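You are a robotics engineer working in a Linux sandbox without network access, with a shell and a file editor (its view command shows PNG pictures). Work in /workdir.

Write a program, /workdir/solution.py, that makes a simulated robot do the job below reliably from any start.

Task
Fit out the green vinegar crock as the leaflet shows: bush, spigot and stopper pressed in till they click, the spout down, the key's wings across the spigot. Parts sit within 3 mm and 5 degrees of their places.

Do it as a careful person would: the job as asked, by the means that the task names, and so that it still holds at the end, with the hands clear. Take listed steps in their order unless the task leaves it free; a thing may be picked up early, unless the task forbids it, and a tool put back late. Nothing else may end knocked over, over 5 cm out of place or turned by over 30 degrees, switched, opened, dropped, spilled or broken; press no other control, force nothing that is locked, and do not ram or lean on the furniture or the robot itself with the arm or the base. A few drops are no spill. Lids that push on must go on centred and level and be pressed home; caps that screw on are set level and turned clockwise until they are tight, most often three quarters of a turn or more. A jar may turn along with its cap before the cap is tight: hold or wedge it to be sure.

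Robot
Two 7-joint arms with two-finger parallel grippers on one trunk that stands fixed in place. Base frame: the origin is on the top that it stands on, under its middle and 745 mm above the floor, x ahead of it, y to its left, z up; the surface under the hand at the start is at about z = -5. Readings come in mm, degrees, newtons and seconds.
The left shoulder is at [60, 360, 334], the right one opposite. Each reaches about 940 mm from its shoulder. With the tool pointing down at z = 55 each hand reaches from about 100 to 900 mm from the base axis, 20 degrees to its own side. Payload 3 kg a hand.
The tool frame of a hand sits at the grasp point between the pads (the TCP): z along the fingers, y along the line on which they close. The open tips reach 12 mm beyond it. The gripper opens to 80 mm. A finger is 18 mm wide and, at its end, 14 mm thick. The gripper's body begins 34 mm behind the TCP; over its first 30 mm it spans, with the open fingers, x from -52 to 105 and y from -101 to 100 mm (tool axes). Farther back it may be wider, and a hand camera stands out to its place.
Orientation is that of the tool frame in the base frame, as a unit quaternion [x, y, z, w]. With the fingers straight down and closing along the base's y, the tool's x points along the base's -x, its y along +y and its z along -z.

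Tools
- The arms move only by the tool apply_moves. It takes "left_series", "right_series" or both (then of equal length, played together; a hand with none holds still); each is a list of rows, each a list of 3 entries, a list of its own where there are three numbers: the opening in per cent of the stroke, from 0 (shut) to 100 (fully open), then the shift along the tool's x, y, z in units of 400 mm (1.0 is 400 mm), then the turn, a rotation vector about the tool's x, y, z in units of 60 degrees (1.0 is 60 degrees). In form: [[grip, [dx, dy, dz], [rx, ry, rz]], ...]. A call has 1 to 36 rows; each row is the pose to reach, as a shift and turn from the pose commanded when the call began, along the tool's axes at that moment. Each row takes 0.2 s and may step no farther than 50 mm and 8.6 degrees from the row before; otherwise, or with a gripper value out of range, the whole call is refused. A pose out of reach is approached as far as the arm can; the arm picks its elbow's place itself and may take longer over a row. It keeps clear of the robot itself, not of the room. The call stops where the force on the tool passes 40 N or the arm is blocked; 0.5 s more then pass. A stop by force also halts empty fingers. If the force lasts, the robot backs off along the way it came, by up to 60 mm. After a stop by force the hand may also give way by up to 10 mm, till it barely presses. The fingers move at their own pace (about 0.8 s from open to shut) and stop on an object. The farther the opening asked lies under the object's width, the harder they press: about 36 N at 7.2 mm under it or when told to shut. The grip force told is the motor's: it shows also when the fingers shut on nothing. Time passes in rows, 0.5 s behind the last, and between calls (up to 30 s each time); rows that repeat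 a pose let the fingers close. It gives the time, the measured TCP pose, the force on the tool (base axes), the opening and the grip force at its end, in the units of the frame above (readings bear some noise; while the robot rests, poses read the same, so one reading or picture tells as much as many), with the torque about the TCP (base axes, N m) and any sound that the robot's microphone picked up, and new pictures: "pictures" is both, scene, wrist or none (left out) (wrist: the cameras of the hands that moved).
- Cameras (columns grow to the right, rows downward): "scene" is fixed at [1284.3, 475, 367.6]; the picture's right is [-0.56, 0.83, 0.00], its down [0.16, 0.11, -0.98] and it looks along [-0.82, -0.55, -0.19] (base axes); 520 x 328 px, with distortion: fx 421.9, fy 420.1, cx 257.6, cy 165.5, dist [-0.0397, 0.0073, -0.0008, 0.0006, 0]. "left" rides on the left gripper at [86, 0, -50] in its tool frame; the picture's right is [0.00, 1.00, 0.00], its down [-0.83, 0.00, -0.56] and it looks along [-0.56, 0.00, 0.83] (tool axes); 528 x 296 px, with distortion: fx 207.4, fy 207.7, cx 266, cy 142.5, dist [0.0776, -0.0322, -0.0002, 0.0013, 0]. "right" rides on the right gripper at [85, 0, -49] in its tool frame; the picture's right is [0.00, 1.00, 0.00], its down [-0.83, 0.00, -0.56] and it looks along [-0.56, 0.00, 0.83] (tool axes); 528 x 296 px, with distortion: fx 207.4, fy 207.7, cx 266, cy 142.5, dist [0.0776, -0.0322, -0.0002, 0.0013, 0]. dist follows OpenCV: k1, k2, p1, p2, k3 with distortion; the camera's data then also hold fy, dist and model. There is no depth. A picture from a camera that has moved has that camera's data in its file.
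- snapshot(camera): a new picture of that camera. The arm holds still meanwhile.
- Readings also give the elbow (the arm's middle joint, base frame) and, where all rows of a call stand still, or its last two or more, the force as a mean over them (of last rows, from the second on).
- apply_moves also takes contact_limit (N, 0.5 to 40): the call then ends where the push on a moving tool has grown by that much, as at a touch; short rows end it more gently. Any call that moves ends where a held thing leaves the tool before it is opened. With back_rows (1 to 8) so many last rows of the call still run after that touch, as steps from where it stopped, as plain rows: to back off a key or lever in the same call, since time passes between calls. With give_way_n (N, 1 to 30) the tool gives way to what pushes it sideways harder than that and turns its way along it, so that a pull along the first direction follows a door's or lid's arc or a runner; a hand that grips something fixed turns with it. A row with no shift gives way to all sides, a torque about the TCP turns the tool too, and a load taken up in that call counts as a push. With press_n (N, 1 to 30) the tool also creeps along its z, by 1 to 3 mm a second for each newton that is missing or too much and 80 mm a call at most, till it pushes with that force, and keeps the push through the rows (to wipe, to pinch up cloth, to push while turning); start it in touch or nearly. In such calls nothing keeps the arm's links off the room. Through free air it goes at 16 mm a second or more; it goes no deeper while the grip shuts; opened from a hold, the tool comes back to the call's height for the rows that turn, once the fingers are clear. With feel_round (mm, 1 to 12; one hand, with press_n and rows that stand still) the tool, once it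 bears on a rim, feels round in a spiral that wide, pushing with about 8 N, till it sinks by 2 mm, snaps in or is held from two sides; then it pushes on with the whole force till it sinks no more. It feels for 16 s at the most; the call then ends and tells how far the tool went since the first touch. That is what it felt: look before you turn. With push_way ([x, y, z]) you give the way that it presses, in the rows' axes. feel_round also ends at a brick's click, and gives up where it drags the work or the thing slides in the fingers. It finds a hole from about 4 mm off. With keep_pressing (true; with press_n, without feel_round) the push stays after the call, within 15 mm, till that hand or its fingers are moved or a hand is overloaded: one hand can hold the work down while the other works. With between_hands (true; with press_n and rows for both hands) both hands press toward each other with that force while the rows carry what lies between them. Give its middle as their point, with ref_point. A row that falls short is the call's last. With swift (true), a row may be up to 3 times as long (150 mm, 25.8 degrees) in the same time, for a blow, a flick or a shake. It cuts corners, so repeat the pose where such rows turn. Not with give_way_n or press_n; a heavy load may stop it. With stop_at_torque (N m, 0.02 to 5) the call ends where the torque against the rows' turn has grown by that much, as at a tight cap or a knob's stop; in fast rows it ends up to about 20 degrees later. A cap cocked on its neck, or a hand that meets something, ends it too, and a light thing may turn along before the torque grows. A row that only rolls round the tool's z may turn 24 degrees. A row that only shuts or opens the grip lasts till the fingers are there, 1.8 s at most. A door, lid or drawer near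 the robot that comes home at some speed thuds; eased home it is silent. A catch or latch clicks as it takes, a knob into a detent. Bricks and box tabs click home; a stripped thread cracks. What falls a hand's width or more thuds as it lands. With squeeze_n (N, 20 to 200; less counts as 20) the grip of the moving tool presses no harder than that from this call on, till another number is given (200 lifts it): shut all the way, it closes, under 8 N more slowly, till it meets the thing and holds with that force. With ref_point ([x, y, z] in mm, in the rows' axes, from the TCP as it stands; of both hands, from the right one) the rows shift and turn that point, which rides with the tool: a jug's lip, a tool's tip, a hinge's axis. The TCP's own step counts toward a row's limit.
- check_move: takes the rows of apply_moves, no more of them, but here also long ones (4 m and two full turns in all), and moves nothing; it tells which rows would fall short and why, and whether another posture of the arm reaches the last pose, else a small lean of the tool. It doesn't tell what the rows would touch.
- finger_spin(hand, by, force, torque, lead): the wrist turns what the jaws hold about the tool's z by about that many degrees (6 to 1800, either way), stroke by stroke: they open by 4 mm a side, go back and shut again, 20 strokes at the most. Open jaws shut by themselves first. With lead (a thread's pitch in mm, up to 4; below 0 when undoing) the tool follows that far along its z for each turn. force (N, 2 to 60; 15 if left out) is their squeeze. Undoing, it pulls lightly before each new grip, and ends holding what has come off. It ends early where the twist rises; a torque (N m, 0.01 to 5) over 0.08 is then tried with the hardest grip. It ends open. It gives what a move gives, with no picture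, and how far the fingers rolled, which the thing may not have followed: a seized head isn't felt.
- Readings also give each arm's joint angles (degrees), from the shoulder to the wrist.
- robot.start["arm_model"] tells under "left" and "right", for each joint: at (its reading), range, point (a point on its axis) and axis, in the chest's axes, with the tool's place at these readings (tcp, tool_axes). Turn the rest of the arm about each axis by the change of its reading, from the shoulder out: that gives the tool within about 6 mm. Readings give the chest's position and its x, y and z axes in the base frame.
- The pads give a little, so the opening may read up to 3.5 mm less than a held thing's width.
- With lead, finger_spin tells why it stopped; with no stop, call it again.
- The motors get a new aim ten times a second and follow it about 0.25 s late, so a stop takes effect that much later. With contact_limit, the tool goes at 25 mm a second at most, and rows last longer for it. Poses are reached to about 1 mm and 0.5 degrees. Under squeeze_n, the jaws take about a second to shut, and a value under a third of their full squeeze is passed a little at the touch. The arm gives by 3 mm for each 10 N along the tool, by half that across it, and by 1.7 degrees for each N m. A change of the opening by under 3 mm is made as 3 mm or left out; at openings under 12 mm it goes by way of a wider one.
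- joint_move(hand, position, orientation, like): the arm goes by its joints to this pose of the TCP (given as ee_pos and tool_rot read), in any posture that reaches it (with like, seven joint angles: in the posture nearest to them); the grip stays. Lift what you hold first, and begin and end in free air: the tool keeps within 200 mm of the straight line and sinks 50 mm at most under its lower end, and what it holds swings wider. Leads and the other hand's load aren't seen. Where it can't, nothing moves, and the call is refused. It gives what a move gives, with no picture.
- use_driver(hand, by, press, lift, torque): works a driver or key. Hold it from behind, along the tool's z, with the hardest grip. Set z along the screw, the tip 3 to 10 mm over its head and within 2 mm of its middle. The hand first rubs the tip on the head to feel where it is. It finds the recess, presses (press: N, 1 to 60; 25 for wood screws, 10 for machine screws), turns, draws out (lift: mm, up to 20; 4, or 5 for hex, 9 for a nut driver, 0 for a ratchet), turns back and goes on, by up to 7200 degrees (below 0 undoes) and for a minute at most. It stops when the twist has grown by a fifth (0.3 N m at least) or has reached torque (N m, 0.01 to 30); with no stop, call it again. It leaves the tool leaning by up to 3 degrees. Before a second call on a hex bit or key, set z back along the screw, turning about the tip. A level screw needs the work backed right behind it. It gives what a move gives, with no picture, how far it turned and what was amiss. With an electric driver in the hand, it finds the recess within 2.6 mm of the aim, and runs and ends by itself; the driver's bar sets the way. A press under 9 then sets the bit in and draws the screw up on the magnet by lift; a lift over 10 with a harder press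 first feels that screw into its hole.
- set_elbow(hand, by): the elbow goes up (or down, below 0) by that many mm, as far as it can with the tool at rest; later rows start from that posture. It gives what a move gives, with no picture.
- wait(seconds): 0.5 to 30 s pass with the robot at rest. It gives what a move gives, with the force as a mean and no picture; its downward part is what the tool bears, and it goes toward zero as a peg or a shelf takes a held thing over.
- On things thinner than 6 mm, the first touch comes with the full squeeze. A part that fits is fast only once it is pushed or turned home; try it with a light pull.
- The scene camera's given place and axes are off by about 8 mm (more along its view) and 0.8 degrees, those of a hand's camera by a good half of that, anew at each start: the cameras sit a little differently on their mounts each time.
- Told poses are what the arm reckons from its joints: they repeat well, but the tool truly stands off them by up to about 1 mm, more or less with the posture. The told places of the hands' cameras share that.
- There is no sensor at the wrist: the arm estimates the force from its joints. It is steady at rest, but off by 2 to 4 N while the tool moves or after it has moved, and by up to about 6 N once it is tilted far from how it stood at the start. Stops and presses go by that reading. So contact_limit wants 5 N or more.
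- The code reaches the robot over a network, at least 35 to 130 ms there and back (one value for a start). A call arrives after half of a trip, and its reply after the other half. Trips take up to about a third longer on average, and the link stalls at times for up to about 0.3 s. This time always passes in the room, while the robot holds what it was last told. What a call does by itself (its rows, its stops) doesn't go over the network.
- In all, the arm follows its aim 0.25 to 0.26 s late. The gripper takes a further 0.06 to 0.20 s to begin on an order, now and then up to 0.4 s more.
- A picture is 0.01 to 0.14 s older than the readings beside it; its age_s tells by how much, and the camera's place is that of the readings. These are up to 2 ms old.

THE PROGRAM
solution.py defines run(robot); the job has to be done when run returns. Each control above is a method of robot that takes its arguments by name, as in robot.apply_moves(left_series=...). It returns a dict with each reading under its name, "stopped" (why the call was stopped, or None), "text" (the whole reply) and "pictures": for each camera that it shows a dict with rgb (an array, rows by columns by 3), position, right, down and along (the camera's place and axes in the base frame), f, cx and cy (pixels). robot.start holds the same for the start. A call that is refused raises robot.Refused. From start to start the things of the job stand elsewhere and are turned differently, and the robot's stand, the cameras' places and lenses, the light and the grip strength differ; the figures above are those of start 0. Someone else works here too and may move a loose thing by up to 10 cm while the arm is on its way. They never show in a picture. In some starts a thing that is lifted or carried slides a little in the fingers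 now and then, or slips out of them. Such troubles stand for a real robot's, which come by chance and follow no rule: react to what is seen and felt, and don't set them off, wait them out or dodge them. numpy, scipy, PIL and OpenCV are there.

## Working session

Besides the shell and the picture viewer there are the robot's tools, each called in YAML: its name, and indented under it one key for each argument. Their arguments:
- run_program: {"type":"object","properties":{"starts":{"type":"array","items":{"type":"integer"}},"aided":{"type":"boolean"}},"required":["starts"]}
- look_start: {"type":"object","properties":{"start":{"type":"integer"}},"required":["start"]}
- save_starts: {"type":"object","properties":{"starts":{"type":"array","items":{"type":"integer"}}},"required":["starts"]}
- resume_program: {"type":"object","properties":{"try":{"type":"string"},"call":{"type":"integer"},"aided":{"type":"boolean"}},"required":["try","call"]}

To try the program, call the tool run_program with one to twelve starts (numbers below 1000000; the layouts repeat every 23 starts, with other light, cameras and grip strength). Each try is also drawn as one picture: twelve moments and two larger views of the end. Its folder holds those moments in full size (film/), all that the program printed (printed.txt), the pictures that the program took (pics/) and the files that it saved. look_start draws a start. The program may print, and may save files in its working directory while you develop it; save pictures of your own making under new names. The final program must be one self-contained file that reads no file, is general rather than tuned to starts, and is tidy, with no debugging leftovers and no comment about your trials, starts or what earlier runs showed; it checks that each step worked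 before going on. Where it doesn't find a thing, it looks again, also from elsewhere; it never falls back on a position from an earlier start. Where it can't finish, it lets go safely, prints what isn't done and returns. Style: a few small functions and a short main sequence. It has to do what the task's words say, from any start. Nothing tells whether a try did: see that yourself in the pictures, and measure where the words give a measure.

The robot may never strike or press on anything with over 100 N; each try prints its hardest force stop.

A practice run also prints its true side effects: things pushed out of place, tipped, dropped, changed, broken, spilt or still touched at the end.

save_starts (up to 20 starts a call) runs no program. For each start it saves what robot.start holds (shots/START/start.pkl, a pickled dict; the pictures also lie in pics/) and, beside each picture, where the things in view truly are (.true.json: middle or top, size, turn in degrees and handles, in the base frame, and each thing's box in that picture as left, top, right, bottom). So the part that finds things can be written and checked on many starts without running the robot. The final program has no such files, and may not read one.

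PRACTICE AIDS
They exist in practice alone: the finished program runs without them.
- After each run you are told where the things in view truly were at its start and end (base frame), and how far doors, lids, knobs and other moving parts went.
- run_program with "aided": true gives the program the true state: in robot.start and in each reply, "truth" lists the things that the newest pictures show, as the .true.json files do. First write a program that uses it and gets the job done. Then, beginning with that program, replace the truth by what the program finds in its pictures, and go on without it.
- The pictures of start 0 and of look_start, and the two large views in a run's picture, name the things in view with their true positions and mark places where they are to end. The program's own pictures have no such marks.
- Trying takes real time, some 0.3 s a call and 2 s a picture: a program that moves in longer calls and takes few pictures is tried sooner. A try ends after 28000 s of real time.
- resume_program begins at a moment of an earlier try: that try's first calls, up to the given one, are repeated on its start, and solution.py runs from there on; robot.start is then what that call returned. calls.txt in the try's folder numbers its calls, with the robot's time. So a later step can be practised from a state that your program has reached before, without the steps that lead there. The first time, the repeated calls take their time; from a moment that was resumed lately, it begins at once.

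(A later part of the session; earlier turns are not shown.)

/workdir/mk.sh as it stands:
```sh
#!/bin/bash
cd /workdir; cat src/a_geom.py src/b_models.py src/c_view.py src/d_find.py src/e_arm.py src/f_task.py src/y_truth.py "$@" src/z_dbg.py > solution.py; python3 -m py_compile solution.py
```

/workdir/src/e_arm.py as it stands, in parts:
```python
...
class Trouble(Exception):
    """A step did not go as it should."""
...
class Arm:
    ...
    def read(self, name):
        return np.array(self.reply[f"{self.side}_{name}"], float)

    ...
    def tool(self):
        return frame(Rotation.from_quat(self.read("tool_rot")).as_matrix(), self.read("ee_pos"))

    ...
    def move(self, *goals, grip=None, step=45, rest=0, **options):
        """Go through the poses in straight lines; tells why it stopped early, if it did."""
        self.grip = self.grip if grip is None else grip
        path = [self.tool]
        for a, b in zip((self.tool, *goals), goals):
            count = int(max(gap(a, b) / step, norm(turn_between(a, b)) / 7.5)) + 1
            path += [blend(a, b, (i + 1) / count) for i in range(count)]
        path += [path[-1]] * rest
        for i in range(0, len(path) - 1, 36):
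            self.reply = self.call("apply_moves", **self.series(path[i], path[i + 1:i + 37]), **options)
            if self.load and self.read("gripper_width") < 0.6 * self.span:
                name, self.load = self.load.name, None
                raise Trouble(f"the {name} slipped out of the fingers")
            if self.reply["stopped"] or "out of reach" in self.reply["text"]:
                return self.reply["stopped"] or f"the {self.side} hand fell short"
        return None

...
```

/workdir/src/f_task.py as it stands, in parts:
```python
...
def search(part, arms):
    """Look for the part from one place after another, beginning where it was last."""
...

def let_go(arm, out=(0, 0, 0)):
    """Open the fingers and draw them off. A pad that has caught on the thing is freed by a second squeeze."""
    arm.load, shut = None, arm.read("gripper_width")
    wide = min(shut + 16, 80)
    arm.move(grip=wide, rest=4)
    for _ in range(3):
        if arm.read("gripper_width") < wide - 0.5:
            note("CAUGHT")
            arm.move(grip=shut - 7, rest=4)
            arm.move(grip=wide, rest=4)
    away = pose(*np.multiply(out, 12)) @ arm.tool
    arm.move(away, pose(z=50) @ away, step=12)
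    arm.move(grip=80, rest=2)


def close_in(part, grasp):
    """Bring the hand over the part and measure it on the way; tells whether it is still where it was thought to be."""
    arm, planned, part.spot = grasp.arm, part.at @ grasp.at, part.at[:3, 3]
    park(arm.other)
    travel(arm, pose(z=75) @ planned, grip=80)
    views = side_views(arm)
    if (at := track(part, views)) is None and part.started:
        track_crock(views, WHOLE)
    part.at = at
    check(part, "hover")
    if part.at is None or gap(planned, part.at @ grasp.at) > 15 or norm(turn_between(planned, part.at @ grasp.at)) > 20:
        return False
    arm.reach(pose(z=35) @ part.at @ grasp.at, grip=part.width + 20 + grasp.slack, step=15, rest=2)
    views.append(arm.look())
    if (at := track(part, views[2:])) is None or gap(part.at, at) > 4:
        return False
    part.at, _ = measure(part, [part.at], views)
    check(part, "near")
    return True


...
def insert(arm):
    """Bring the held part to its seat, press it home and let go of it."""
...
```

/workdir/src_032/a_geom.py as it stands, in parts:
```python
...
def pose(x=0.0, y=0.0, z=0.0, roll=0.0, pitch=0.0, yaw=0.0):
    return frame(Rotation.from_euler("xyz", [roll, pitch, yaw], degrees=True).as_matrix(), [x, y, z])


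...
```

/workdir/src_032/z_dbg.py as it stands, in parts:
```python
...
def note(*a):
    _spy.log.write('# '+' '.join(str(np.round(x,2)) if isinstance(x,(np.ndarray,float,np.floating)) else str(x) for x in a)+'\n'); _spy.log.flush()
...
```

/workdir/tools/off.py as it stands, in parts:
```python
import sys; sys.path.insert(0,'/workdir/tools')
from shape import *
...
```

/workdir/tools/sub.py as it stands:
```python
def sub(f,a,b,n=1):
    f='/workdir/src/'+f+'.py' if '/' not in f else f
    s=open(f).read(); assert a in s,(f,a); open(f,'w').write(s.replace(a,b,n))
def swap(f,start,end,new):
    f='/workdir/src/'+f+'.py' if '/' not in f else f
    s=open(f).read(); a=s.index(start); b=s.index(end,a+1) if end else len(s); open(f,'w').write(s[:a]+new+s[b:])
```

```bash
cd /workdir && for r in 037 038 039; do echo == $r; cut -c1-600 runs/${r}_start42/printed.txt | head -24; done; grep -n -B28 -A14 "CAUGHT" runs/036_start42/log.txt | sed -E 's/ q=\[[^]]*\]//; s/apply_moves //' | cut -c1-150 | head -70
```

```text
== 037
start 25.8 [ 0.  -8.8 -1.5] [-0.04  0.11 -0.08] [ 0.  0. -0.]
[[ -0.94   0.33  -0.01 423.6 ]
 [  0.33   0.94  -0.02  93.4 ]
 [  0.    -0.02  -1.   208.1 ]
 [  0.     0.     0.     1.  ]]
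wait 25.8 [ 0.  -8.8 -1.7] [-0.03  0.08 -0.09] [ 0.   0.1 -0. ]
wait 25.8 [ 0.1 -8.6 -1.8] [-0.03  0.07 -0.11] [-0.1  0.1 -0. ]
wait 25.8 [ 0.2 -8.5 -1.6] [-0.03  0.07 -0.11] [-0.   0.2 -0. ]
wait 27.2 [ 1.2 -0.7 -1.6] [ 0.07 -0.12 -0.11] [0.3 3.  0.2]
wait 27.2 [ 1.3 -0.6 -1.9] [ 0.06 -0.12 -0.11] [0.3 3.  0.2]
wait 27.2 [ 1.3 -0.6 -1.9] [ 0.06 -0.1  -0.11] [0.3 3.  0.2]
open 35 35.0 [ 1.6 -0.7 -1.7] [ 0.08 -0.08 -0.11] [0.3 3.  0.2]
shut 10.9 [ 0.9  1.9 -0.8] [ 0.03 -0.11 -0.09] [0.6 3.6 0.2]
open 25.8 [-0.2 -9.1 -1.5] [ 0.21  0.23 -0.12] [-0.2 -0.3 -0.1]
yaw+ 26.2 [ 2.2 -8.1 -3.4] [0.04 0.28 1.13] [-0.1  0.4 -0. ]
yaw- 25.8 [-0.8 -7.3 -2.8] [ 0.    0.   -0.68] [ 0.3 -1.2  0. ]
 open 32.0 [-1.4 -7.2 -2.6] [0.16 0.07 0.03] [ 0.1 -5.4  0. ]
roll+ 26.2 [-0.8 -5.7  0.6] [ 0.71 -0.05 -0.42] [-0.7  0.1 -0.4]
roll- 26.2 [-1.7 -5.4  0.3] [ 0.04  0.   -0.33] [ 0.4 -2.5  0.3]
 open 33.0 [ 1.8  0.6 -0.4] [0.05 0.   0.01] [ 0.2 -1.4  0.3]
pitch+ 26.9 [ 1.3  0.  -0.2] [-0.05 -0.08 -0.2 ] [ 0.2 -1.6 -0.1]
pitch- 26.9 [ 1.4 -0.5 -0.1] [ 0.19 -0.05 -0.11] [ 0.4 -1.4  0.2]
 open 33.0 [ 2.3 -0.5 -1.4] [0.21 0.26 0.07] [-0.1 -1.7  0.5]
x+ 26.9 [ 3.  -0.9 -2.2] [ 0.33  0.24 -0.02] [ 2.2 -1.4  0.6]
== 038
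0 60 []
15 60 []
30 60 []
0 20 []
== 039
same ['0.0,-0.0:11.2 LOCK14s', '-0.4,0.4:11.2', '0.2,-0.4:11.2', '-0.3,0.1:11.6', '0.5,0.1:11.2']
x ['-2.9,-0.6:12.2', '-3.1,1.0:12.2', '-1.9,0.1:11.9', '-1.1,0.9:11.6', '-1.7,0.1:11.6 LOCK58s', '-1.0,0.3:11.6', '0.5,0.9:11.2', '-0.3,-0.1:11.2', '0.8,0.3:10.9', '1.2,-0.5:10.9', '1.4,-0.1:10.5', '1.3,-0.1:10.5', '2.7,-0.3:10.2']
z ['0.0,-5.4:10.2', '-1.3,-4.2:10.2', '-0.7,-2.0:9.9', '-0.7,-0.9:9.9', '-0.6,-0.1:9.5', '0.5,0.8:9.5', '-0.7,2.0:9.5', '-0.9,3.9:9.5', '-0.2,6.2:9.9']
lean ['-1.1,-1.5:10.5', '-0.6,-1.2:10.5', '-0.7,0.5:9.9', '-1.8,-1.2:9.9', '-0.3,0.1:9.9', '-0.9,-0.8:9.9', '-0.6,-0.3:9.5']
156-112 snapshot left {'camera': 'left'} 
157-# CHECK rim crock err [-0.3  1.9 -0.5] yaw 0.5 tilt 90 0.7 [-0.34  2.77 -0.39]
158-113 left {'contact_limit': 8} t=180.7 p=[422.8, 92.9, 208.0] F=[1.1, 1.0, -2.0] w=39.8/0.2 
159-114 left {'squeeze_n': 60} t=182.7 p=[424.2, 94.1, 207.8] F=[1.4, 4.5, -0.1] w=10.9/38.0 
160-115 right {} t=183.9 p=[480.4, -82.7, 138.0] F=[-1.0, 2.4, -2.5] w=30.9/38.1 
161-116 snapshot right {'camera': 'right'} 
162-117 right {} t=185.3 p=[519.8, -48.3, 108.6] F=[-3.0, 0.4, -1.1] w=30.9/38.3 
163-118 snapshot right {'camera': 'right'} 
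164-119 right {} t=186.5 p=[500.8, -65.7, 123.5] F=[0.8, 2.2, -2.7] w=30.9/38.2 
165-# slid 2 [-0.22  0.15  0.15] [0.15 0.03 0.22] 0.66 0.78
166-# CHECK aim crock err [-0.  -0.6 -1.2] yaw 0.4 tilt 90 0.57 [-0.09  0.28 -1.09]
167-120 right {} t=190.1 p=[496.8, -61.7, 86.1] F=[-1.2, 2.2, -1.8] w=30.9/37.6 
168-121 snapshot right {'camera': 'right'} 
169-# CHECK before bush err [-0.1 -1.7 -0.6] yaw 0.5 tilt 90
170-122 right {'contact_limit': 7} t=193.1 p=[483.5, -45.6, 87.3] F=[1.3, 0.0, -2.6] w=30.9/37.4 stopped in row 11 (right hand): the force on the tool
171-# short 1.9
172-123 left {} t=194.3 p=[424.3, 93.9, 207.9] F=[-0.6, 3.3, 1.8] w=10.9/37.9 
173-124 left {} t=195.5 p=[424.3, 93.9, 207.9] F=[-2.2, 4.0, 8.5] w=10.9/38.0 
174-125 left {} t=196.7 p=[424.4, 94.4, 207.9] F=[-5.1, 5.0, 11.8] w=10.9/38.1 
175-126 left {} t=197.9 p=[424.5, 94.9, 208.0] F=[3.6, 6.5, 12.0] w=10.9/37.9 
176-127 left {} t=199.1 p=[424.8, 95.2, 208.0] F=[-3.4, 6.2, 16.2] w=10.9/38.0 
177-128 left {} t=200.2 p=[424.8, 95.4, 207.9] F=[-7.8, 9.9, 28.2] w=11.2/37.9 
178-129 left {} t=201.4 p=[424.5, 95.6, 208.1] F=[9.1, 4.9, 5.1] w=11.2/38.3 
179-130 left {} t=202.6 p=[424.6, 95.6, 208.1] F=[-8.9, 10.3, 30.1] w=11.2/38.0 
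180-131 left {} t=203.8 p=[424.1, 95.8, 208.0] F=[10.0, 0.4, -0.4] w=11.2/38.0 
181-132 left {} t=204.7 p=[424.2, 96.0, 208.0] F=[-4.7, 3.2, 3.9] w=11.2/38.2 stops so far: 1, the hardest at 40 N | stopped in row 2 (left hand): the
182-# TROUBLE stopped in row 2 (left hand): the force on the tool passed its limit at 40 N (the readings are from after the stop); the commanded pose 
183-133 left {} t=206.7 p=[423.5, 93.3, 208.2] F=[0.0, -8.8, -1.5] w=25.8/0.0 stops so far: 1, the hardest at 40 N
184:# CAUGHT
185-134 left {} t=208.2 p=[424.1, 96.8, 207.9] F=[-1.3, 2.8, -2.1] w=11.2/27.4 stops so far: 1, the hardest at 40 N
186-135 left {} t=210.7 p=[423.2, 94.2, 207.9] F=[0.5, -9.5, -2.9] w=25.8/0.0 stops so far: 1, the hardest at 40 N
187:# CAUGHT
188-136 left {} t=212.5 p=[424.3, 97.5, 207.9] F=[-1.3, 1.0, -3.2] w=10.9/26.4 stops so far: 1, the hardest at 40 N
189-137 left {} t=214.0 p=[423.5, 94.0, 208.1] F=[-1.6, -9.9, -1.3] w=25.5/0.0 stops so far: 1, the hardest at 40 N
190:# CAUGHT
191-138 left {} t=215.8 p=[424.1, 97.4, 207.9] F=[0.0, 3.9, -1.5] w=10.9/29.3 stops so far: 1, the hardest at 40 N
192-139 left {} t=218.2 p=[423.1, 94.4, 208.2] F=[-0.7, -9.1, -1.1] w=25.8/0.0 stops so far: 1, the hardest at 40 N
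193-# MOVED crock [411.0, 41.0, 112.0] -> [413.0, 49.0, 151.0] yaw 41.0->41.0 tilt 92
194-140 left {} t=220.0 p=[422.7, 95.4, 251.2] F=[0.3, 1.0, -24.0] w=27.2/0.1 stops so far: 1, the hardest at 40 N
195-# MOVED crock [413.0, 49.0, 151.0] -> [421.0, 75.0, 145.0] yaw 41.0->41.0 tilt 92
196-141 left {} t=222.3 p=[422.2, 95.7, 244.6] F=[2.0, 0.3, -25.0] w=79.6/0.0 stops so far: 1, the hardest at 40 N
197-142 right {} t=223.9 p=[483.8, -45.5, 86.6] F=[-1.1, 1.4, -1.6] w=46.9/0.2 stops so far: 1, the hardest at 40 N
198-143 right {} t=225.7 p=[483.9, -45.8, 136.7] F=[-1.6, 2.6, -2.8] w=46.9/0.1 stops so far: 1, the hardest at 40 N
199-144 right {} t=227.1 p=[484.0, -45.7, 136.5] F=[-1.6, 2.6, -2.7] w=79.9/0.1 stops so far: 1, the hardest at 40 N
200-145 check_move left {} every row is in reach
201-# travel left 1 0 1.3 (130, (0, 0, 0, 0, 0, 0, 0))
202-# MOVED crock [421.0, 76.0, 145.0] -> [449.0, 559.0, 318.0] yaw 41.0->60.0 tilt 91
203-# MOVED leaflet [384.0, 425.0, 126.0] -> [356.0, 503.0, 126.0] yaw 34.0->54.0 tilt 0
204-146 left {} t=231.4 p=[442.8, 582.1, 417.5] F=[0.4, -0.3, -25.2] w=79.6/0.3 stops so far: 1, the hardest at 40 N
```

```bash
cd /workdir && for f in 22 33 20 10 2 0; do echo "press $f:" $(cat runs/032_*/log.txt runs/035_*/log.txt | grep "^# press $f " | awk '{print $5}' | sort -n | uniq -c | awk '{printf "%s×%s ", $2,$1}'); done; python3 - <<'EOF'
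import re,glob,numpy as np
for f in sorted(glob.glob('/workdir/runs/032_*/log.txt')):
    m=[]
    L=open(f).read().split('\n')
    for i,l in enumerate(L):
        r=re.search(r' F=(\[[^]]*\])',l)
        if r: m.append((np.linalg.norm(eval(r.group(1))),i))
    print(f[-18:-8],[round(x[0]) for x in sorted(m)[-6:]])
EOF
grep -B12 "^# press 22 " runs/032_start25/log.txt | sed -E 's/ q=\[[^]]*\]//; s/apply_moves //' | cut -c1-120 | grep -v snapshot | head -44
```

```text
press 22: 5×1 6×16 7×10 8×4 9×1
press 33: 0×1 3×1 4×1 5×6 6×6 7×6 9×2 10×1 11×1 12×1 13×1 14×1 17×2 18×1 21×1
press 20: 4×4 5×7 6×12 7×1 8×2 11×1 15×2 16×1 18×1 19×2 35×1
press 10: 0×6 2×1 3×2 4×4 5×1 6×3 12×1 13×1
press 2: 1×2 2×20 3×28 4×14 5×8 6×1 7×2
press 0: 2×1 3×20 4×10 5×1
32_start25 [20, 21, 21, 22, 22, 23]
32_start27 [31, 31, 32, 32, 33, 34]
32_start29 [18, 19, 19, 20, 20, 21]
32_start30 [22, 22, 23, 23, 23, 25]
32_start31 [20, 20, 21, 22, 22, 23]
32_start34 [25, 26, 26, 27, 28, 31]
32_start38 [20, 22, 22, 22, 23, 24]
32_start39 [20, 20, 21, 21, 22, 23]
32_start40 [21, 21, 21, 23, 23, 27]
32_start42 [22, 22, 22, 24, 25, 26]
83 right {} t=222.2 p=[578.4, -73.9, 90.0] F=[0.1, 0.8, 0.6] w=30.8/37.1 
# CHECK before bush err [ 0.8  0.5 -0.1] yaw -0.3 tilt 90
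85 right {'contact_limit': 7} t=225.3 p=[555.7, -70.7, 90.4] F=[2.5, 1.1, -0.6] w=30.8/36.9 stopped in row 11 (right han
# short 0.56
86 left {} t=226.4 p=[455.8, 7.6, 210.2] F=[-0.7, 0.4, 2.8] w=11.4/37.5 
87 left {} t=227.6 p=[455.8, 7.7, 210.2] F=[-2.8, 3.0, 7.4] w=11.2/37.2 
88 left {} t=228.8 p=[455.8, 7.7, 210.2] F=[-3.6, 3.6, 9.8] w=11.2/36.7 
89 left {} t=229.9 p=[455.8, 7.7, 210.2] F=[-4.2, 4.3, 12.3] w=11.2/37.1 
90 left {} t=231.1 p=[455.8, 7.7, 210.2] F=[-5.7, 5.9, 17.4] w=11.2/36.9 
91 left {} t=232.3 p=[455.8, 7.7, 210.2] F=[-3.9, 3.6, 18.4] w=11.2/37.1 
92 left {} t=233.4 p=[455.8, 7.6, 210.1] F=[-4.6, 4.3, 21.0] w=11.2/37.8 
# press 22 1.2 7 [-4.6  2.1  0. ]
--
# CHECK aim crock err [1.  0.6 0. ] yaw -0.2 tilt 90 0.75 [0.44 1.8  0.02]
147 left {} t=333.9 p=[615.7, -84.1, 90.6] F=[-0.6, -0.6, -0.1] w=25.0/36.8 
# CHECK before spigot err [ 0.8 -0.  -0.1] yaw -0.2 tilt 90
149 left {'contact_limit': 7} t=337.6 p=[585.8, -77.4, 91.3] F=[0.0, -1.2, -0.8] w=25.0/37.3 stopped in row 14 (left han
# short 0.88
150 right {} t=338.8 p=[432.6, -97.8, 209.8] F=[0.9, 0.0, 1.0] w=11.6/37.7 
151 right {} t=339.9 p=[432.6, -97.8, 209.8] F=[-1.1, -3.2, 9.6] w=11.6/37.1 
152 right {} t=341.1 p=[432.6, -97.8, 209.7] F=[-1.9, -3.6, 10.8] w=11.6/36.8 
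153 right {} t=342.2 p=[432.6, -97.8, 209.7] F=[-1.5, -0.6, 14.1] w=11.6/36.7 
154 right {} t=343.4 p=[432.6, -97.8, 209.7] F=[-2.8, -1.9, 18.9] w=11.6/36.9 
155 right {} t=344.6 p=[432.6, -97.8, 209.7] F=[-2.9, -2.9, 20.6] w=11.6/37.2 
# press 22 0.9 6 [-0.2 -5.5  0. ]
--
231 left {} t=487.7 p=[429.5, 7.9, 255.0] F=[-0.6, -0.3, -0.2] w=40.0/0.1 
# CHECK rim crock err [-0.   0.5  0.1] yaw 0.5 tilt 90 0.71 [-0.95  0.11  0.03]
233 left {'contact_limit': 8} t=491.7 p=[428.0, 8.2, 210.5] F=[0.8, -0.2, 0.7] w=40.0/0.0 
234 left {'squeeze_n': 60} t=493.7 p=[428.0, 8.2, 210.5] F=[0.6, 1.0, 1.5] w=11.0/37.0 
235 right {} t=494.7 p=[583.4, -75.0, 136.4] F=[0.7, 0.5, 2.7] w=37.6/37.5 
236 left {} t=495.8 p=[428.0, 8.2, 210.5] F=[-0.9, 1.6, 5.5] w=11.0/37.2 
237 left {} t=497.0 p=[428.0, 8.2, 210.5] F=[-1.7, 2.4, 8.1] w=11.0/37.1 
238 left {} t=498.2 p=[428.0, 8.2, 210.5] F=[-2.3, 3.4, 11.2] w=11.0/37.6 
239 left {} t=499.3 p=[428.0, 8.2, 210.4] F=[-4.1, 4.7, 15.5] w=11.0/37.0 
240 left {} t=500.5 p=[428.0, 8.2, 210.4] F=[-2.0, 2.9, 17.5] w=11.0/37.0 
241 left {} t=501.7 p=[428.0, 8.2, 210.4] F=[-3.4, 3.9, 22.5] w=11.0/37.0 
# press 22 1.0 6 [-4.   2.9  0. ]
```

```bash
cd /workdir && sed -n '112,116p' runs/036_start42/calls.txt | cut -c1-120; cat > /tmp/probe3.py <<'EOF'

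def run(robot):
    arms = left, right = Arm(robot, "left"), Arm(robot, "right")
    left.other, right.other = right, left
    a=left
    def free(w):
        t0=a.reply['t']
        for k in range(40):
            if a.read('gripper_width')>w-0.55: break
            a.move(grip=w,rest=15)
        return a.reply['t']-t0
    base=a.tool
    def trial(g,sq):
        a.move(g,grip=40,rest=2,step=5); a.move(g,rest=1)
        a.move(grip=0,rest=5,squeeze_n=sq); w=float(a.read('gripper_width')); f=float(a.read('gripper_force')); d=(inv(base)@a.tool)[:3,3]
        a.move(grip=w+16,rest=4); t=free(w+16)
        return f"{sq}/{f:.0f} {d[0]:.1f},{d[1]:.1f}:{w}"+(f" LOCK{t:.0f}s" if t else "")
    for s in (20,28,60,20,28,60): print([trial(base,s) for _ in range(4)])
EOF
./mk.sh /tmp/probe3.py
```

```text
112 176.7 s snapshot
113 180.7 s apply_moves
114 182.7 s apply_moves
115 183.9 s apply_moves
116 183.9 s snapshot
```

resume_program:
  try: "036_start42"
  call: 113
  aided: true

```text
start 42: the program ran to its end; ended at 388 s after 108 calls; force stops 0; side effects: crock bush is still touched; picture: runs/041_start42/film.png
truly, at the start (base frame, mm): spigot key middle [671.0, 126.0, 28.0], turned -138.0 degrees; round wooden grate middle [106.0, -225.0, 32.0], turned -48.0 degrees; stoneware lid middle [681.0, 248.0, 26.0], turned 40.0 degrees; filling cup middle [199.0, -264.0, 38.0], turned 178.0 degrees; cork bush middle [338.0, -185.0, 28.0], turned 41.0 degrees; boxwood spigot middle [653.0, 79.0, 35.0], turned 41.0 degrees; knobbed stopper middle [482.0, 149.0, 24.0], turned -101.0 degrees; leaflet middle [384.0, 425.0, 126.0], turned 34.0 degrees; stoneware crock middle [411.0, 35.0, 111.0], turned 41.0 degrees; crock parts board middle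 [451.0, -10.0, 16.0], turned 41.0 degrees
truly, at the end (base frame, mm): spigot key middle [671.0, 126.0, 28.0], turned -138.0 degrees; round wooden grate middle [106.0, -225.0, 32.0], turned -48.0 degrees; stoneware lid middle [681.0, 248.0, 26.0], turned 40.0 degrees; filling cup middle [198.0, -263.0, 38.0], turned 178.0 degrees; cork bush middle [487.0, -51.0, 122.0], turned 41.0 degrees; boxwood spigot middle [653.0, 79.0, 35.0], turned 41.0 degrees; knobbed stopper middle [482.0, 149.0, 24.0], turned -101.0 degrees; stoneware crock middle [414.0, 33.0, 111.0], turned 32.0 degrees; crock parts board middle [451.0, -10.0, 16.0], turned 41.0 degrees; brown carton back bottom flap middle [523.0, 21.0, -215.0], turned to 0.0 degrees (shut 90.0, open 0.0); leaflet middle [384.0, 425.0, 126.0], turned 34.0 degrees; brown carton front bottom flap middle [410.0, -78.0, -224.0], turned to 0.0 degrees (shut 90.0, open 0.0); brown carton left bottom flap middle [381.0, -98.0, -218.0], turned to 0.0 degrees (shut 90.0, open 0.0); brown carton right bottom flap middle [547.0, 47.0, -222.0], turned to -0.0 degrees (shut 90.0, open 0.0)
truly, parts that move: brown carton left bottom flap turns from 90 (shut) to 0 (open) degrees: 0 at the start, 0 to 0 on the way, 0 at the end; brown carton front bottom flap turns from 90 (shut) to 0 (open) degrees: 0 at the start, 0 to 0 on the way, 0 at the end; brown carton back bottom flap turns from 90 (shut) to 0 (open) degrees: 0 at the start, 0 to 0 on the way, 0 at the end; brown carton right bottom flap turns from 90 (shut) to 0 (open) degrees: -0 at the start, -0 to -0 on the way, -0 at the end
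['20/19 0.1,1.5:10.9 LOCK36s', '20/18 0.6,2.3:10.9', '20/17 -0.3,1.6:10.9', '20/18 0.2,1.6:10.9']
['28/22 -0.9,2.0:10.5', '28/22 -0.9,2.1:10.5', '28/23 -1.3,1.6:9.9', '28/24 -1.6,2.2:9.5']
['60/38 -1.4,0.5:8.8', '60/38 -1.6,0.2:8.8', '60/38 -0.5,0.2:9.9 LOCK7s', '60/38 -0.3,0.5:9.9']
['20/21 0.1,0.4:10.2', '20/21 -0.1,0.4:10.2', '20/19 -0.1,0.4:9.9', '20/22 0.0,0.3:9.9']
['28/24 -0.6,0.6:9.9', '28/23 0.3,0.2:10.2', '28/23 0.3,0.4:9.9', '28/26 -1.0,0.5:9.5']
['60/38 0.1,0.5:9.5', '60/38 0.4,0.5:9.9', '60/38 -0.9,1.0:9.5', '60/38 -0.3,0.6:9.9']
```

```bash
cd /workdir && cat > /tmp/e2.py <<'EOF'
import sys; sys.path.insert(0,'/workdir/tools')
from sub import *
swap('f_task','def let_go(','def close_in(','''def let_go(arm, out=(0, 0, 0)):
    """Open the fingers and draw them off. A pad that clings to the thing is given time to come free."""
    arm.load, wide = None, min(arm.read("gripper_width") + 16, 80)
    arm.move(grip=wide, rest=4)
    for patience in range(30, 0, -1):
        here, away = arm.tool, pose(*np.multiply(out, 12)) @ arm.tool
        if arm.read("gripper_width") > wide - 0.7 or patience < 3:
            if not arm.move(away, pose(z=25) @ away, step=5, contact_limit=11):
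                arm.move(pose(z=50) @ away, step=15)
                return arm.move(grip=80, rest=2)
        note("CAUGHT")
        arm.move(here, rest=30)
    raise Trouble(f"the {arm.side} hand does not come free")


''')
EOF
python3 /tmp/e2.py; python3 - <<'EOF'
# distribution of opening error after let_go in old logs
import re,glob,numpy as np
e=[]
for f in sorted(glob.glob('/workdir/runs/03[2-6]_*/log.txt')):
    last={}
    for l in open(f):
        r=re.search(r'apply_moves (\w+) .* w=([\d.]+)/([\d.]+)',l)
        if r:
            s,w,g=r.group(1),float(r.group(2)),float(r.group(3))
            if s in last and last[s][1]>20 and g<3: e.append(round(w-min(last[s][0]+16,80),1))
            last[s]=(w,g)
print(sorted(zip(*np.unique(e,return_counts=True))))
EOF
```

```text
[(np.float64(-1.4), np.int64(3)), (np.float64(-1.1), np.int64(1)), (np.float64(-0.4), np.int64(2)), (np.float64(-0.2), np.int64(3)), (np.float64(-0.1), np.int64(8)), (np.float64(0.0), np.int64(90)), (np.float64(0.1), np.int64(2)), (np.float64(0.2), np.int64(3)), (np.float64(0.4), np.int64(2))]
```

```bash
cd /workdir && cat > /tmp/e2.py <<'EOF'
import sys; sys.path.insert(0,'/workdir/tools')
from sub import *
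swap('f_task','def let_go(','def close_in(','''def let_go(arm, out=(0, 0, 0)):
    """Open the fingers and draw them off. A pad that clings to the thing is given time to come free."""
    arm.load, wide = None, min(arm.read("gripper_width") + 16, 80)
    arm.move(grip=wide, rest=4)
    for waits in range(25):
        here, away = arm.tool, pose(*np.multiply(out, 12)) @ arm.tool
        if arm.read("gripper_width") > wide - 0.7 or waits > 15:
            arm.move(away, pose(z=25) @ away, step=3, contact_limit=11)
            if not arm.reply["stopped"]:
                break
        note("CAUGHT")
        arm.move(here, step=5, rest=30)
    else:
        raise Trouble(f"the {arm.side} hand does not come free")
    arm.move(pose(z=50) @ away, step=12)
    arm.move(grip=80, rest=2)


''')
EOF
python3 /tmp/e2.py; cat > /tmp/probe4.py <<'EOF'

def run(robot):
    arms = left, right = Arm(robot, "left"), Arm(robot, "right")
    left.other, right.other = right, left
    let_go(left); print(left.reply['t'], left.tool[:3,3], left.read('wrist_force'))
EOF
./mk.sh /tmp/probe4.py
```

```text
(no output)
```

resume_program:
  try: "036_start42"
  call: 132
  aided: true

```text
start 42: the program ran to its end; ended at 239 s after 8 calls; force stops 1, the hardest at 40 N; side effects: crock bush is still touched; picture: runs/042_start42/film.png
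truly, at the start (base frame, mm): spigot key middle [671.0, 126.0, 28.0], turned -138.0 degrees; round wooden grate middle [106.0, -225.0, 32.0], turned -48.0 degrees; stoneware lid middle [681.0, 248.0, 26.0], turned 40.0 degrees; filling cup middle [199.0, -264.0, 38.0], turned 178.0 degrees; cork bush middle [338.0, -185.0, 28.0], turned 41.0 degrees; boxwood spigot middle [653.0, 79.0, 35.0], turned 41.0 degrees; knobbed stopper middle [482.0, 149.0, 24.0], turned -101.0 degrees; leaflet middle [384.0, 425.0, 126.0], turned 34.0 degrees; stoneware crock middle [411.0, 35.0, 111.0], turned 41.0 degrees; crock parts board middle [451.0, -10.0, 16.0], turned 41.0 degrees
truly, at the end (base frame, mm): spigot key middle [671.0, 126.0, 28.0], turned -138.0 degrees; round wooden grate middle [106.0, -225.0, 32.0], turned -48.0 degrees; stoneware lid middle [681.0, 248.0, 26.0], turned 40.0 degrees; filling cup middle [199.0, -264.0, 38.0], turned 178.0 degrees; cork bush middle [471.0, -31.0, 86.0], turned 41.0 degrees; boxwood spigot middle [653.0, 79.0, 35.0], turned 41.0 degrees; knobbed stopper middle [482.0, 149.0, 24.0], turned -101.0 degrees; crock parts board middle [451.0, -10.0, 16.0], turned 41.0 degrees; stoneware crock middle [411.0, 38.0, 111.0], turned 41.0 degrees; brown carton back bottom flap middle [523.0, 21.0, -215.0], turned to 0.0 degrees (shut 90.0, open 0.0); brown carton front bottom flap middle [410.0, -78.0, -224.0], turned to 0.0 degrees (shut 90.0, open 0.0); brown carton left bottom flap middle [381.0, -98.0, -218.0], turned to 0.0 degrees (shut 90.0, open 0.0); brown carton right bottom flap middle [547.0, 47.0, -222.0], turned to -0.0 degrees (shut 90.0, open 0.0); leaflet middle [384.0, 425.0, 126.0], turned 34.0 degrees
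truly, parts that move: brown carton back bottom flap turns from 90 (shut) to 0 (open) degrees: 0 at the start, 0 to 0 on the way, 0 at the end; brown carton front bottom flap turns from 90 (shut) to 0 (open) degrees: 0 at the start, 0 to 0 on the way, 0 at the end; brown carton left bottom flap turns from 90 (shut) to 0 (open) degrees: 0 at the start, 0 to 0 on the way, 0 at the end; brown carton right bottom flap turns from 90 (shut) to 0 (open) degrees: -0 at the start, -0 to -0 on the way, -0 at the end
238.6 [424.   95.7 258.3] [ 1.3  2.  -2.4]
```

```bash
cd /workdir && ./mk.sh && cp -r src src_043
```

```text
(no output)
```

run_program:
  starts: [42,38,26,35,36,37,41,43,44,45]
  aided: true

```text
start 42: the program ran to its end; ended at 915 s after 528 calls; force stops 0; side effects: none; picture: runs/043_start42/film.png
truly, at the start (base frame, mm): spigot key middle [671.0, 126.0, 28.0], turned -138.0 degrees; round wooden grate middle [106.0, -225.0, 32.0], turned -48.0 degrees; stoneware lid middle [681.0, 248.0, 26.0], turned 40.0 degrees; filling cup middle [199.0, -264.0, 38.0], turned 178.0 degrees; cork bush middle [338.0, -185.0, 28.0], turned 41.0 degrees; boxwood spigot middle [653.0, 79.0, 35.0], turned 41.0 degrees; knobbed stopper middle [482.0, 149.0, 24.0], turned -101.0 degrees; leaflet middle [384.0, 425.0, 126.0], turned 34.0 degrees; stoneware crock middle [411.0, 35.0, 111.0], turned 41.0 degrees; crock parts board middle [451.0, -10.0, 16.0], turned 41.0 degrees
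truly, at the end (base frame, mm): spigot key middle [501.0, -61.0, 100.0], turned -137.0 degrees; stoneware lid middle [404.0, 43.0, 227.0], turned 38.0 degrees; filling cup middle [405.0, 43.0, 249.0], turned 132.0 degrees; cork bush middle [470.0, -28.0, 86.0], turned 43.0 degrees; boxwood spigot middle [496.0, -55.0, 82.0], turned 43.0 degrees; knobbed stopper middle [405.0, 43.0, 285.0], turned -118.0 degrees; leaflet middle [384.0, 425.0, 126.0], turned 34.0 degrees
truly, parts that move: brown carton left bottom flap turns from 90 (shut) to 0 (open) degrees: 0 at the start, 0 to 0 on the way, 0 at the end; brown carton front bottom flap turns from 90 (shut) to 0 (open) degrees: 0 at the start, 0 to 0 on the way, 0 at the end; brown carton back bottom flap turns from 90 (shut) to 0 (open) degrees: 0 at the start, 0 to 0 on the way, 0 at the end; brown carton right bottom flap turns from 90 (shut) to 0 (open) degrees: -0 at the start, -0 to -0 on the way, -0 at the end
key: the left hand met something on its way down
grate: the grate has turned in the fingers

start 38: the program ran to its end; ended at 997 s after 313 calls; force stops 0; side effects: none; picture: runs/043_start38/film.png
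truly, at the start (base frame, mm): spigot key middle [736.0, 192.0, 32.0], turned 24.0 degrees; round wooden grate middle [320.0, -291.0, 36.0], turned -14.0 degrees; stoneware lid middle [516.0, 349.0, 30.0], turned -140.0 degrees; filling cup middle [443.0, -422.0, 42.0], turned -10.0 degrees; cork bush middle [510.0, -253.0, 32.0], turned 76.0 degrees; boxwood spigot middle [621.0, 142.0, 39.0], turned 75.0 degrees; knobbed stopper middle [430.0, 189.0, 29.0], turned -167.0 degrees; stoneware crock middle [446.0, -30.0, 115.0], turned 75.0 degrees; crock parts board middle [505.0, -45.0, 21.0], turned 75.0 degrees; leaflet middle [250.0, 264.0, 131.0], turned 73.0 degrees
truly, at the end (base frame, mm): spigot key middle [733.0, 200.0, 32.0], turned 24.0 degrees; round wooden grate middle [320.0, -285.0, 36.0], turned -13.0 degrees; stoneware lid middle [512.0, 357.0, 30.0], turned -140.0 degrees; filling cup middle [443.0, -415.0, 42.0], turned -10.0 degrees; cork bush middle [529.0, -43.0, 90.0], turned 76.0 degrees; boxwood spigot middle [631.0, 93.0, 27.0], turned -65.0 degrees; knobbed stopper middle [427.0, 197.0, 29.0], turned -167.0 degrees
spigot: the spigot slipped out of the fingers
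spigot: the left hand met something on its way down
spigot: the right hand met something on its way down
spigot: the left hand met something on its way down
spigot: the left hand met something on its way down
spigot: the left hand met something on its way down
Not fitted: spigot, key, grate, lid, cup, stopper

start 26: the program ran to its end; ended at 2833 s after 1633 calls; force stops 0; side effects: none; picture: runs/043_start26/film.png
truly, at the start (base frame, mm): spigot key middle [631.0, 295.0, 29.0], turned 114.0 degrees; round wooden grate middle [325.0, -362.0, 33.0], turned 0.0 degrees; stoneware lid middle [493.0, 315.0, 27.0], turned -11.0 degrees; filling cup middle [417.0, -389.0, 39.0], turned -79.0 degrees; cork bush middle [561.0, -264.0, 29.0], turned 83.0 degrees; boxwood spigot middle [622.0, 141.0, 36.0], turned 83.0 degrees; knobbed stopper middle [420.0, 180.0, 26.0], turned -144.0 degrees; stoneware crock middle [470.0, -51.0, 112.0], turned 83.0 degrees; leaflet middle [229.0, 221.0, 128.0], turned 76.0 degrees
truly, at the end (base frame, mm): spigot key middle [660.0, 149.0, 26.0], turned 154.0 degrees; round wooden grate middle [325.0, -362.0, 33.0], turned 0.0 degrees; stoneware lid middle [492.0, 315.0, 27.0], turned -11.0 degrees; filling cup middle [416.0, -389.0, 39.0], turned -79.0 degrees; cork bush middle [556.0, -59.0, 87.0], turned 84.0 degrees; boxwood spigot middle [593.0, -63.0, 84.0], turned 84.0 degrees; knobbed stopper middle [419.0, 180.0, 26.0], turned -144.0 degrees
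truly, parts that move: brown carton left bottom flap turns from 90 (shut) to 0 (open) degrees: 0 at the start, 0 to 0 on the way, 0 at the end; brown carton front bottom flap turns from 90 (shut) to 0 (open) degrees: 0 at the start, 0 to 0 on the way, 0 at the end; brown carton back bottom flap turns from 90 (shut) to 0 (open) degrees: 0 at the start, 0 to 0 on the way, 0 at the end; brown carton right bottom flap turns from 90 (shut) to 0 (open) degrees: -0 at the start, -0 to -0 on the way, -0 at the end
spigot: the left arm finds no free way
spigot: the left arm finds no free way
spigot: the hands have no room to fit the spigot
spigot: the right arm finds no free way
spigot: the right arm finds no free way
spigot: the hands have no room to fit the spigot
spigot: no hand can take the spigot as it lies
key: the key slipped out of the fingers
key: the key does not stay put
key: the key does not stay put
key: the key does not stay put
key: the key does not stay put
Not fitted: key, grate, lid, cup, stopper

start 35: the program ran to its end; ended at 631 s after 391 calls; force stops 0; side effects: none; picture: runs/043_start35/film.png
truly, at the start (base frame, mm): spigot key middle [703.0, 177.0, 31.0], turned -99.0 degrees; round wooden grate middle [387.0, -326.0, 35.0], turned 119.0 degrees; stoneware lid middle [543.0, 241.0, 29.0], turned -104.0 degrees; filling cup middle [374.0, -453.0, 41.0], turned -17.0 degrees; cork bush middle [505.0, -266.0, 31.0], turned 78.0 degrees; boxwood spigot middle [599.0, 133.0, 38.0], turned 78.0 degrees; knobbed stopper middle [356.0, -159.0, 28.0], turned -39.0 degrees; stoneware crock middle [432.0, -46.0, 114.0], turned 78.0 degrees
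truly, at the end (base frame, mm): spigot key middle [562.0, -74.0, 103.0], turned -102.0 degrees; stoneware lid middle [421.0, -45.0, 230.0], turned -176.0 degrees; filling cup middle [421.0, -45.0, 252.0], turned -29.0 degrees; cork bush middle [517.0, -65.0, 89.0], turned 78.0 degrees; boxwood spigot middle [554.0, -72.0, 86.0], turned 78.0 degrees; knobbed stopper middle [421.0, -45.0, 289.0], turned 7.0 degrees
truly, parts that move: brown carton front bottom flap turns from 90 (shut) to 0 (open) degrees: 0 at the start, 0 to 0 on the way, 0 at the end

start 36: the program ran to its end; ended at 817 s after 487 calls; force stops 0; side effects: none; picture: runs/043_start36/film.png
truly, at the start (base frame, mm): spigot key middle [710.0, 346.0, 30.0], turned 51.0 degrees; round wooden grate middle [521.0, -418.0, 34.0], turned -52.0 degrees; stoneware lid middle [503.0, 440.0, 28.0], turned 54.0 degrees; filling cup middle [307.0, -262.0, 40.0], turned 36.0 degrees; cork bush middle [539.0, -189.0, 30.0], turned 82.0 degrees; boxwood spigot middle [603.0, 216.0, 36.0], turned 82.0 degrees; knobbed stopper middle [388.0, 185.0, 26.0], turned -7.0 degrees; stoneware crock middle [450.0, 25.0, 113.0], turned 82.0 degrees; crock parts board middle [510.0, 17.0, 18.0], turned 82.0 degrees; leaflet middle [252.0, 373.0, 128.0], turned 87.0 degrees
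truly, at the end (base frame, mm): spigot key middle [581.0, 0.0, 102.0], turned -100.0 degrees; stoneware lid middle [440.0, 27.0, 229.0], turned 16.0 degrees; filling cup middle [440.0, 28.0, 251.0], turned -94.0 degrees; cork bush middle [536.0, 8.0, 88.0], turned 79.0 degrees; boxwood spigot middle [573.0, 1.0, 84.0], turned 79.0 degrees; knobbed stopper middle [440.0, 28.0, 287.0], turned -17.0 degrees; leaflet middle [252.0, 373.0, 128.0], turned 87.0 degrees
truly, parts that move: brown carton front bottom flap turns from 90 (shut) to 0 (open) degrees: 0 at the start, 0 to 0 on the way, 0 at the end

start 37: the program ran to its end; ended at 830 s after 461 calls; force stops 0; side effects: none; picture: runs/043_start37/film.png
truly, at the start (base frame, mm): spigot key middle [617.0, 66.0, 31.0], turned 9.0 degrees; round wooden grate middle [375.0, -595.0, 35.0], turned -46.0 degrees; stoneware lid middle [457.0, 185.0, 29.0], turned -23.0 degrees; filling cup middle [555.0, -628.0, 41.0], turned 18.0 degrees; cork bush middle [557.0, -399.0, 31.0], turned 89.0 degrees; boxwood spigot middle [577.0, 10.0, 38.0], turned 89.0 degrees; knobbed stopper middle [437.0, 32.0, 28.0], turned 152.0 degrees; stoneware crock middle [445.0, -197.0, 114.0], turned 89.0 degrees; leaflet middle [177.0, 38.0, 130.0], turned 91.0 degrees
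truly, at the end (base frame, mm): spigot key middle [579.0, -201.0, 103.0], turned 89.0 degrees; round wooden grate middle [436.0, -199.0, 193.0], turned 29.0 degrees; stoneware lid middle [436.0, -199.0, 230.0], turned -113.0 degrees; filling cup middle [436.0, -200.0, 252.0], turned -73.0 degrees; cork bush middle [534.0, -200.0, 89.0], turned 89.0 degrees; boxwood spigot middle [571.0, -201.0, 86.0], turned 89.0 degrees; knobbed stopper middle [436.0, -200.0, 289.0], turned 32.0 degrees
truly, parts that move: brown carton left bottom flap turns from 90 (shut) to 0 (open) degrees: 0 at the start, 0 to 0 on the way, 0 at the end; brown carton front bottom flap turns from 90 (shut) to 0 (open) degrees: 0 at the start, 0 to 0 on the way, 0 at the end; brown carton back bottom flap turns from 90 (shut) to 0 (open) degrees: 0 at the start, 0 to 0 on the way, 0 at the end

start 41: the program ran to its end; ended at 1425 s after 669 calls; force stops 1, the hardest at 60 N; side effects: none; picture: runs/043_start41/film.png
truly, at the start (base frame, mm): spigot key middle [437.0, 75.0, 34.0], turned 145.0 degrees; round wooden grate middle [272.0, -543.0, 38.0], turned 129.0 degrees; stoneware lid middle [451.0, 205.0, 32.0], turned -44.0 degrees; filling cup middle [412.0, -404.0, 44.0], turned 3.0 degrees; cork bush middle [478.0, -374.0, 34.0], turned 78.0 degrees; boxwood spigot middle [575.0, 24.0, 41.0], turned 78.0 degrees; knobbed stopper middle [420.0, -32.0, 31.0], turned -6.0 degrees; stoneware crock middle [406.0, -154.0, 117.0], turned 78.0 degrees; crock parts board middle [465.0, -167.0, 23.0], turned 78.0 degrees
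truly, at the end (base frame, mm): spigot key middle [437.0, 75.0, 34.0], turned 145.0 degrees; round wooden grate middle [272.0, -543.0, 38.0], turned 129.0 degrees; stoneware lid middle [451.0, 205.0, 32.0], turned -44.0 degrees; filling cup middle [412.0, -404.0, 44.0], turned 3.0 degrees; cork bush middle [488.0, -170.0, 92.0], turned 79.0 degrees; boxwood spigot middle [502.0, -306.0, 24.0], turned 145.0 degrees; knobbed stopper middle [419.0, -32.0, 31.0], turned -6.0 degrees
spigot: the spigot has turned in the fingers
spigot: the right hand met something on its way down
spigot: no hand can take the spigot as it lies
spigot: the spigot slipped out of the fingers
spigot: the spigot slipped out of the fingers
spigot: the spigot slipped out of the fingers
spigot: no hand can take the spigot as it lies
spigot: stopped in row 27 (right hand): the force on the tool passed its limit at 60 N (the readings are from after the stop); the commanded pose is now the measured one
Not fitted: spigot, key, grate, lid, cup, stopper

start 43: the program ran to its end; ended at 661 s after 411 calls; force stops 0; side effects: none; picture: runs/043_start43/film.png
truly, at the start (base frame, mm): spigot key middle [572.0, 322.0, 29.0], turned -109.0 degrees; round wooden grate middle [230.0, -77.0, 33.0], turned -172.0 degrees; stoneware lid middle [729.0, 350.0, 27.0], turned -104.0 degrees; filling cup middle [238.0, -313.0, 39.0], turned 149.0 degrees; cork bush middle [332.0, -153.0, 29.0], turned 41.0 degrees; boxwood spigot middle [649.0, 107.0, 35.0], turned 41.0 degrees; knobbed stopper middle [519.0, 264.0, 25.0], turned -34.0 degrees; stoneware crock middle [407.0, 66.0, 112.0], turned 41.0 degrees; leaflet middle [411.0, 436.0, 127.0], turned 56.0 degrees; crock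 parts board middle [446.0, 20.0, 17.0], turned 41.0 degrees
truly, at the end (base frame, mm): spigot key middle [496.0, -31.0, 101.0], turned -138.0 degrees; stoneware lid middle [402.0, 74.0, 228.0], turned -62.0 degrees; filling cup middle [402.0, 75.0, 250.0], turned 131.0 degrees; cork bush middle [466.0, 3.0, 87.0], turned 42.0 degrees; boxwood spigot middle [491.0, -25.0, 83.0], turned 42.0 degrees; knobbed stopper middle [402.0, 75.0, 286.0], turned -22.0 degrees; leaflet middle [411.0, 436.0, 127.0], turned 56.0 degrees
truly, parts that move: brown carton left bottom flap turns from 90 (shut) to 0 (open) degrees: 0 at the start, 0 to 0 on the way, 0 at the end; brown carton front bottom flap turns from 90 (shut) to 0 (open) degrees: 0 at the start, 0 to 0 on the way, 0 at the end; brown carton back bottom flap turns from 90 (shut) to 0 (open) degrees: 0 at the start, 0 to 0 on the way, 0 at the end; brown carton right bottom flap turns from 90 (shut) to 0 (open) degrees: -0 at the start, -0 to -0 on the way, -0 at the end

start 44: the program ran to its end; ended at 1111 s after 615 calls; force stops 0; side effects: none; picture: runs/043_start44/film.png
truly, at the start (base frame, mm): spigot key middle [773.0, 118.0, 33.0], turned -159.0 degrees; round wooden grate middle [155.0, -90.0, 37.0], turned -107.0 degrees; stoneware lid middle [763.0, 270.0, 31.0], turned -100.0 degrees; filling cup middle [247.0, -328.0, 43.0], turned -28.0 degrees; cork bush middle [337.0, -177.0, 33.0], turned 44.0 degrees; boxwood spigot middle [638.0, 101.0, 40.0], turned 44.0 degrees; knobbed stopper middle [496.0, 126.0, 30.0], turned -33.0 degrees; stoneware crock middle [399.0, 47.0, 116.0], turned 44.0 degrees; leaflet middle [397.0, 474.0, 132.0], turned 30.0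 degrees; crock parts board middle [441.0, 3.0, 22.0], turned 44.0 degrees
truly, at the end (base frame, mm): spigot key middle [494.0, -46.0, 105.0], turned -134.0 degrees; stoneware lid middle [392.0, 56.0, 232.0], turned 61.0 degrees; filling cup middle [392.0, 56.0, 254.0], turned -62.0 degrees; cork bush middle [461.0, -14.0, 91.0], turned 45.0 degrees; boxwood spigot middle [488.0, -40.0, 88.0], turned 45.0 degrees; knobbed stopper middle [392.0, 56.0, 291.0], turned -78.0 degrees; leaflet middle [397.0, 474.0, 132.0], turned 30.0 degrees
key: the key slipped out of the fingers
grate: the grate slipped out of the fingers
cup: the crock is not where it was
stopper: the stopper has turned in the fingers

start 45: the program ran to its end; ended at 96 s after 40 calls; force stops 0; side effects: none; picture: runs/043_start45/film.png
truly, at the start (base frame, mm): spigot key middle [691.0, 236.0, 33.0], turned -109.0 degrees; round wooden grate middle [456.0, -517.0, 37.0], turned 45.0 degrees; stoneware lid middle [524.0, 267.0, 31.0], turned 164.0 degrees; filling cup middle [419.0, -394.0, 43.0], turned -122.0 degrees; cork bush middle [483.0, -289.0, 33.0], turned 77.0 degrees; boxwood spigot middle [587.0, 108.0, 40.0], turned 77.0 degrees; knobbed stopper middle [447.0, 84.0, 29.0], turned 22.0 degrees; stoneware crock middle [415.0, -67.0, 116.0], turned 77.0 degrees; crock parts board middle [474.0, -81.0, 21.0], turned 77.0 degrees; leaflet middle [206.0, 248.0, 131.0], turned 74.0 degrees
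truly, at the end (base frame, mm): spigot key middle [691.0, 236.0, 33.0], turned -109.0 degrees; round wooden grate middle [456.0, -517.0, 37.0], turned 45.0 degrees; stoneware lid middle [524.0, 267.0, 31.0], turned 164.0 degrees; filling cup middle [419.0, -394.0, 43.0], turned -122.0 degrees; cork bush middle [483.0, -289.0, 33.0], turned 77.0 degrees; boxwood spigot middle [587.0, 108.0, 40.0], turned 77.0 degrees; knobbed stopper middle [447.0, 84.0, 29.0], turned 22.0 degrees; crock parts board middle [474.0, -81.0, 21.0], turned 77.0 degrees; stoneware crock middle [415.0, -67.0, 116.0], turned 77.0 degrees; brown carton left bottom flap middle [468.0, -193.0, -213.0], turned to 0.0 degrees (shut 90.0, open 0.0); wrapped nougat bar middle [425.0, -440.0, -195.0], turned 78.0 degrees; brown carton front bottom flap middle [480.0, -160.0, -219.0], turned to 0.0 degrees (shut 90.0, open 0.0); brown carton left wall middle [385.0, -174.0, -213.0], turned to 2.0 degrees (shut 90.0, open 0.0); gift goods board middle [328.0, -417.0, -215.0], turned 77.0 degrees; brown carton back bottom flap middle [515.0, -14.0, -210.0], turned to 0.0 degrees (shut 90.0, open 0.0); brown carton back wall middle [428.0, 6.0, -210.0], turned to 178.0 degrees (shut 90.0, open 0.0)
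truly, parts that move: brown carton left bottom flap turns from 90 (shut) to 0 (open) degrees: 0 at the start, 0 to 0 on the way, 0 at the end; brown carton front bottom flap turns from 90 (shut) to 0 (open) degrees: 0 at the start, 0 to 0 on the way, 0 at the end; brown carton left wall turns from 90 (shut) to 0 (open) degrees: 2 at the start, 2 to 2 on the way, 2 at the end; brown carton back bottom flap turns from 90 (shut) to 0 (open) degrees: 0 at the start, 0 to 0 on the way, 0 at the end; brown carton back wall turns from 90 (shut) to 0 (open) degrees: 178 at the start, 178 to 178 on the way, 178 at the end
see:1294 < call:1298 < call:582 < move:663 < reach:673 < travel:773 < close_in:1012 < pick:1037 < fit:1234 < run:1259 KeyError('yaw')
```

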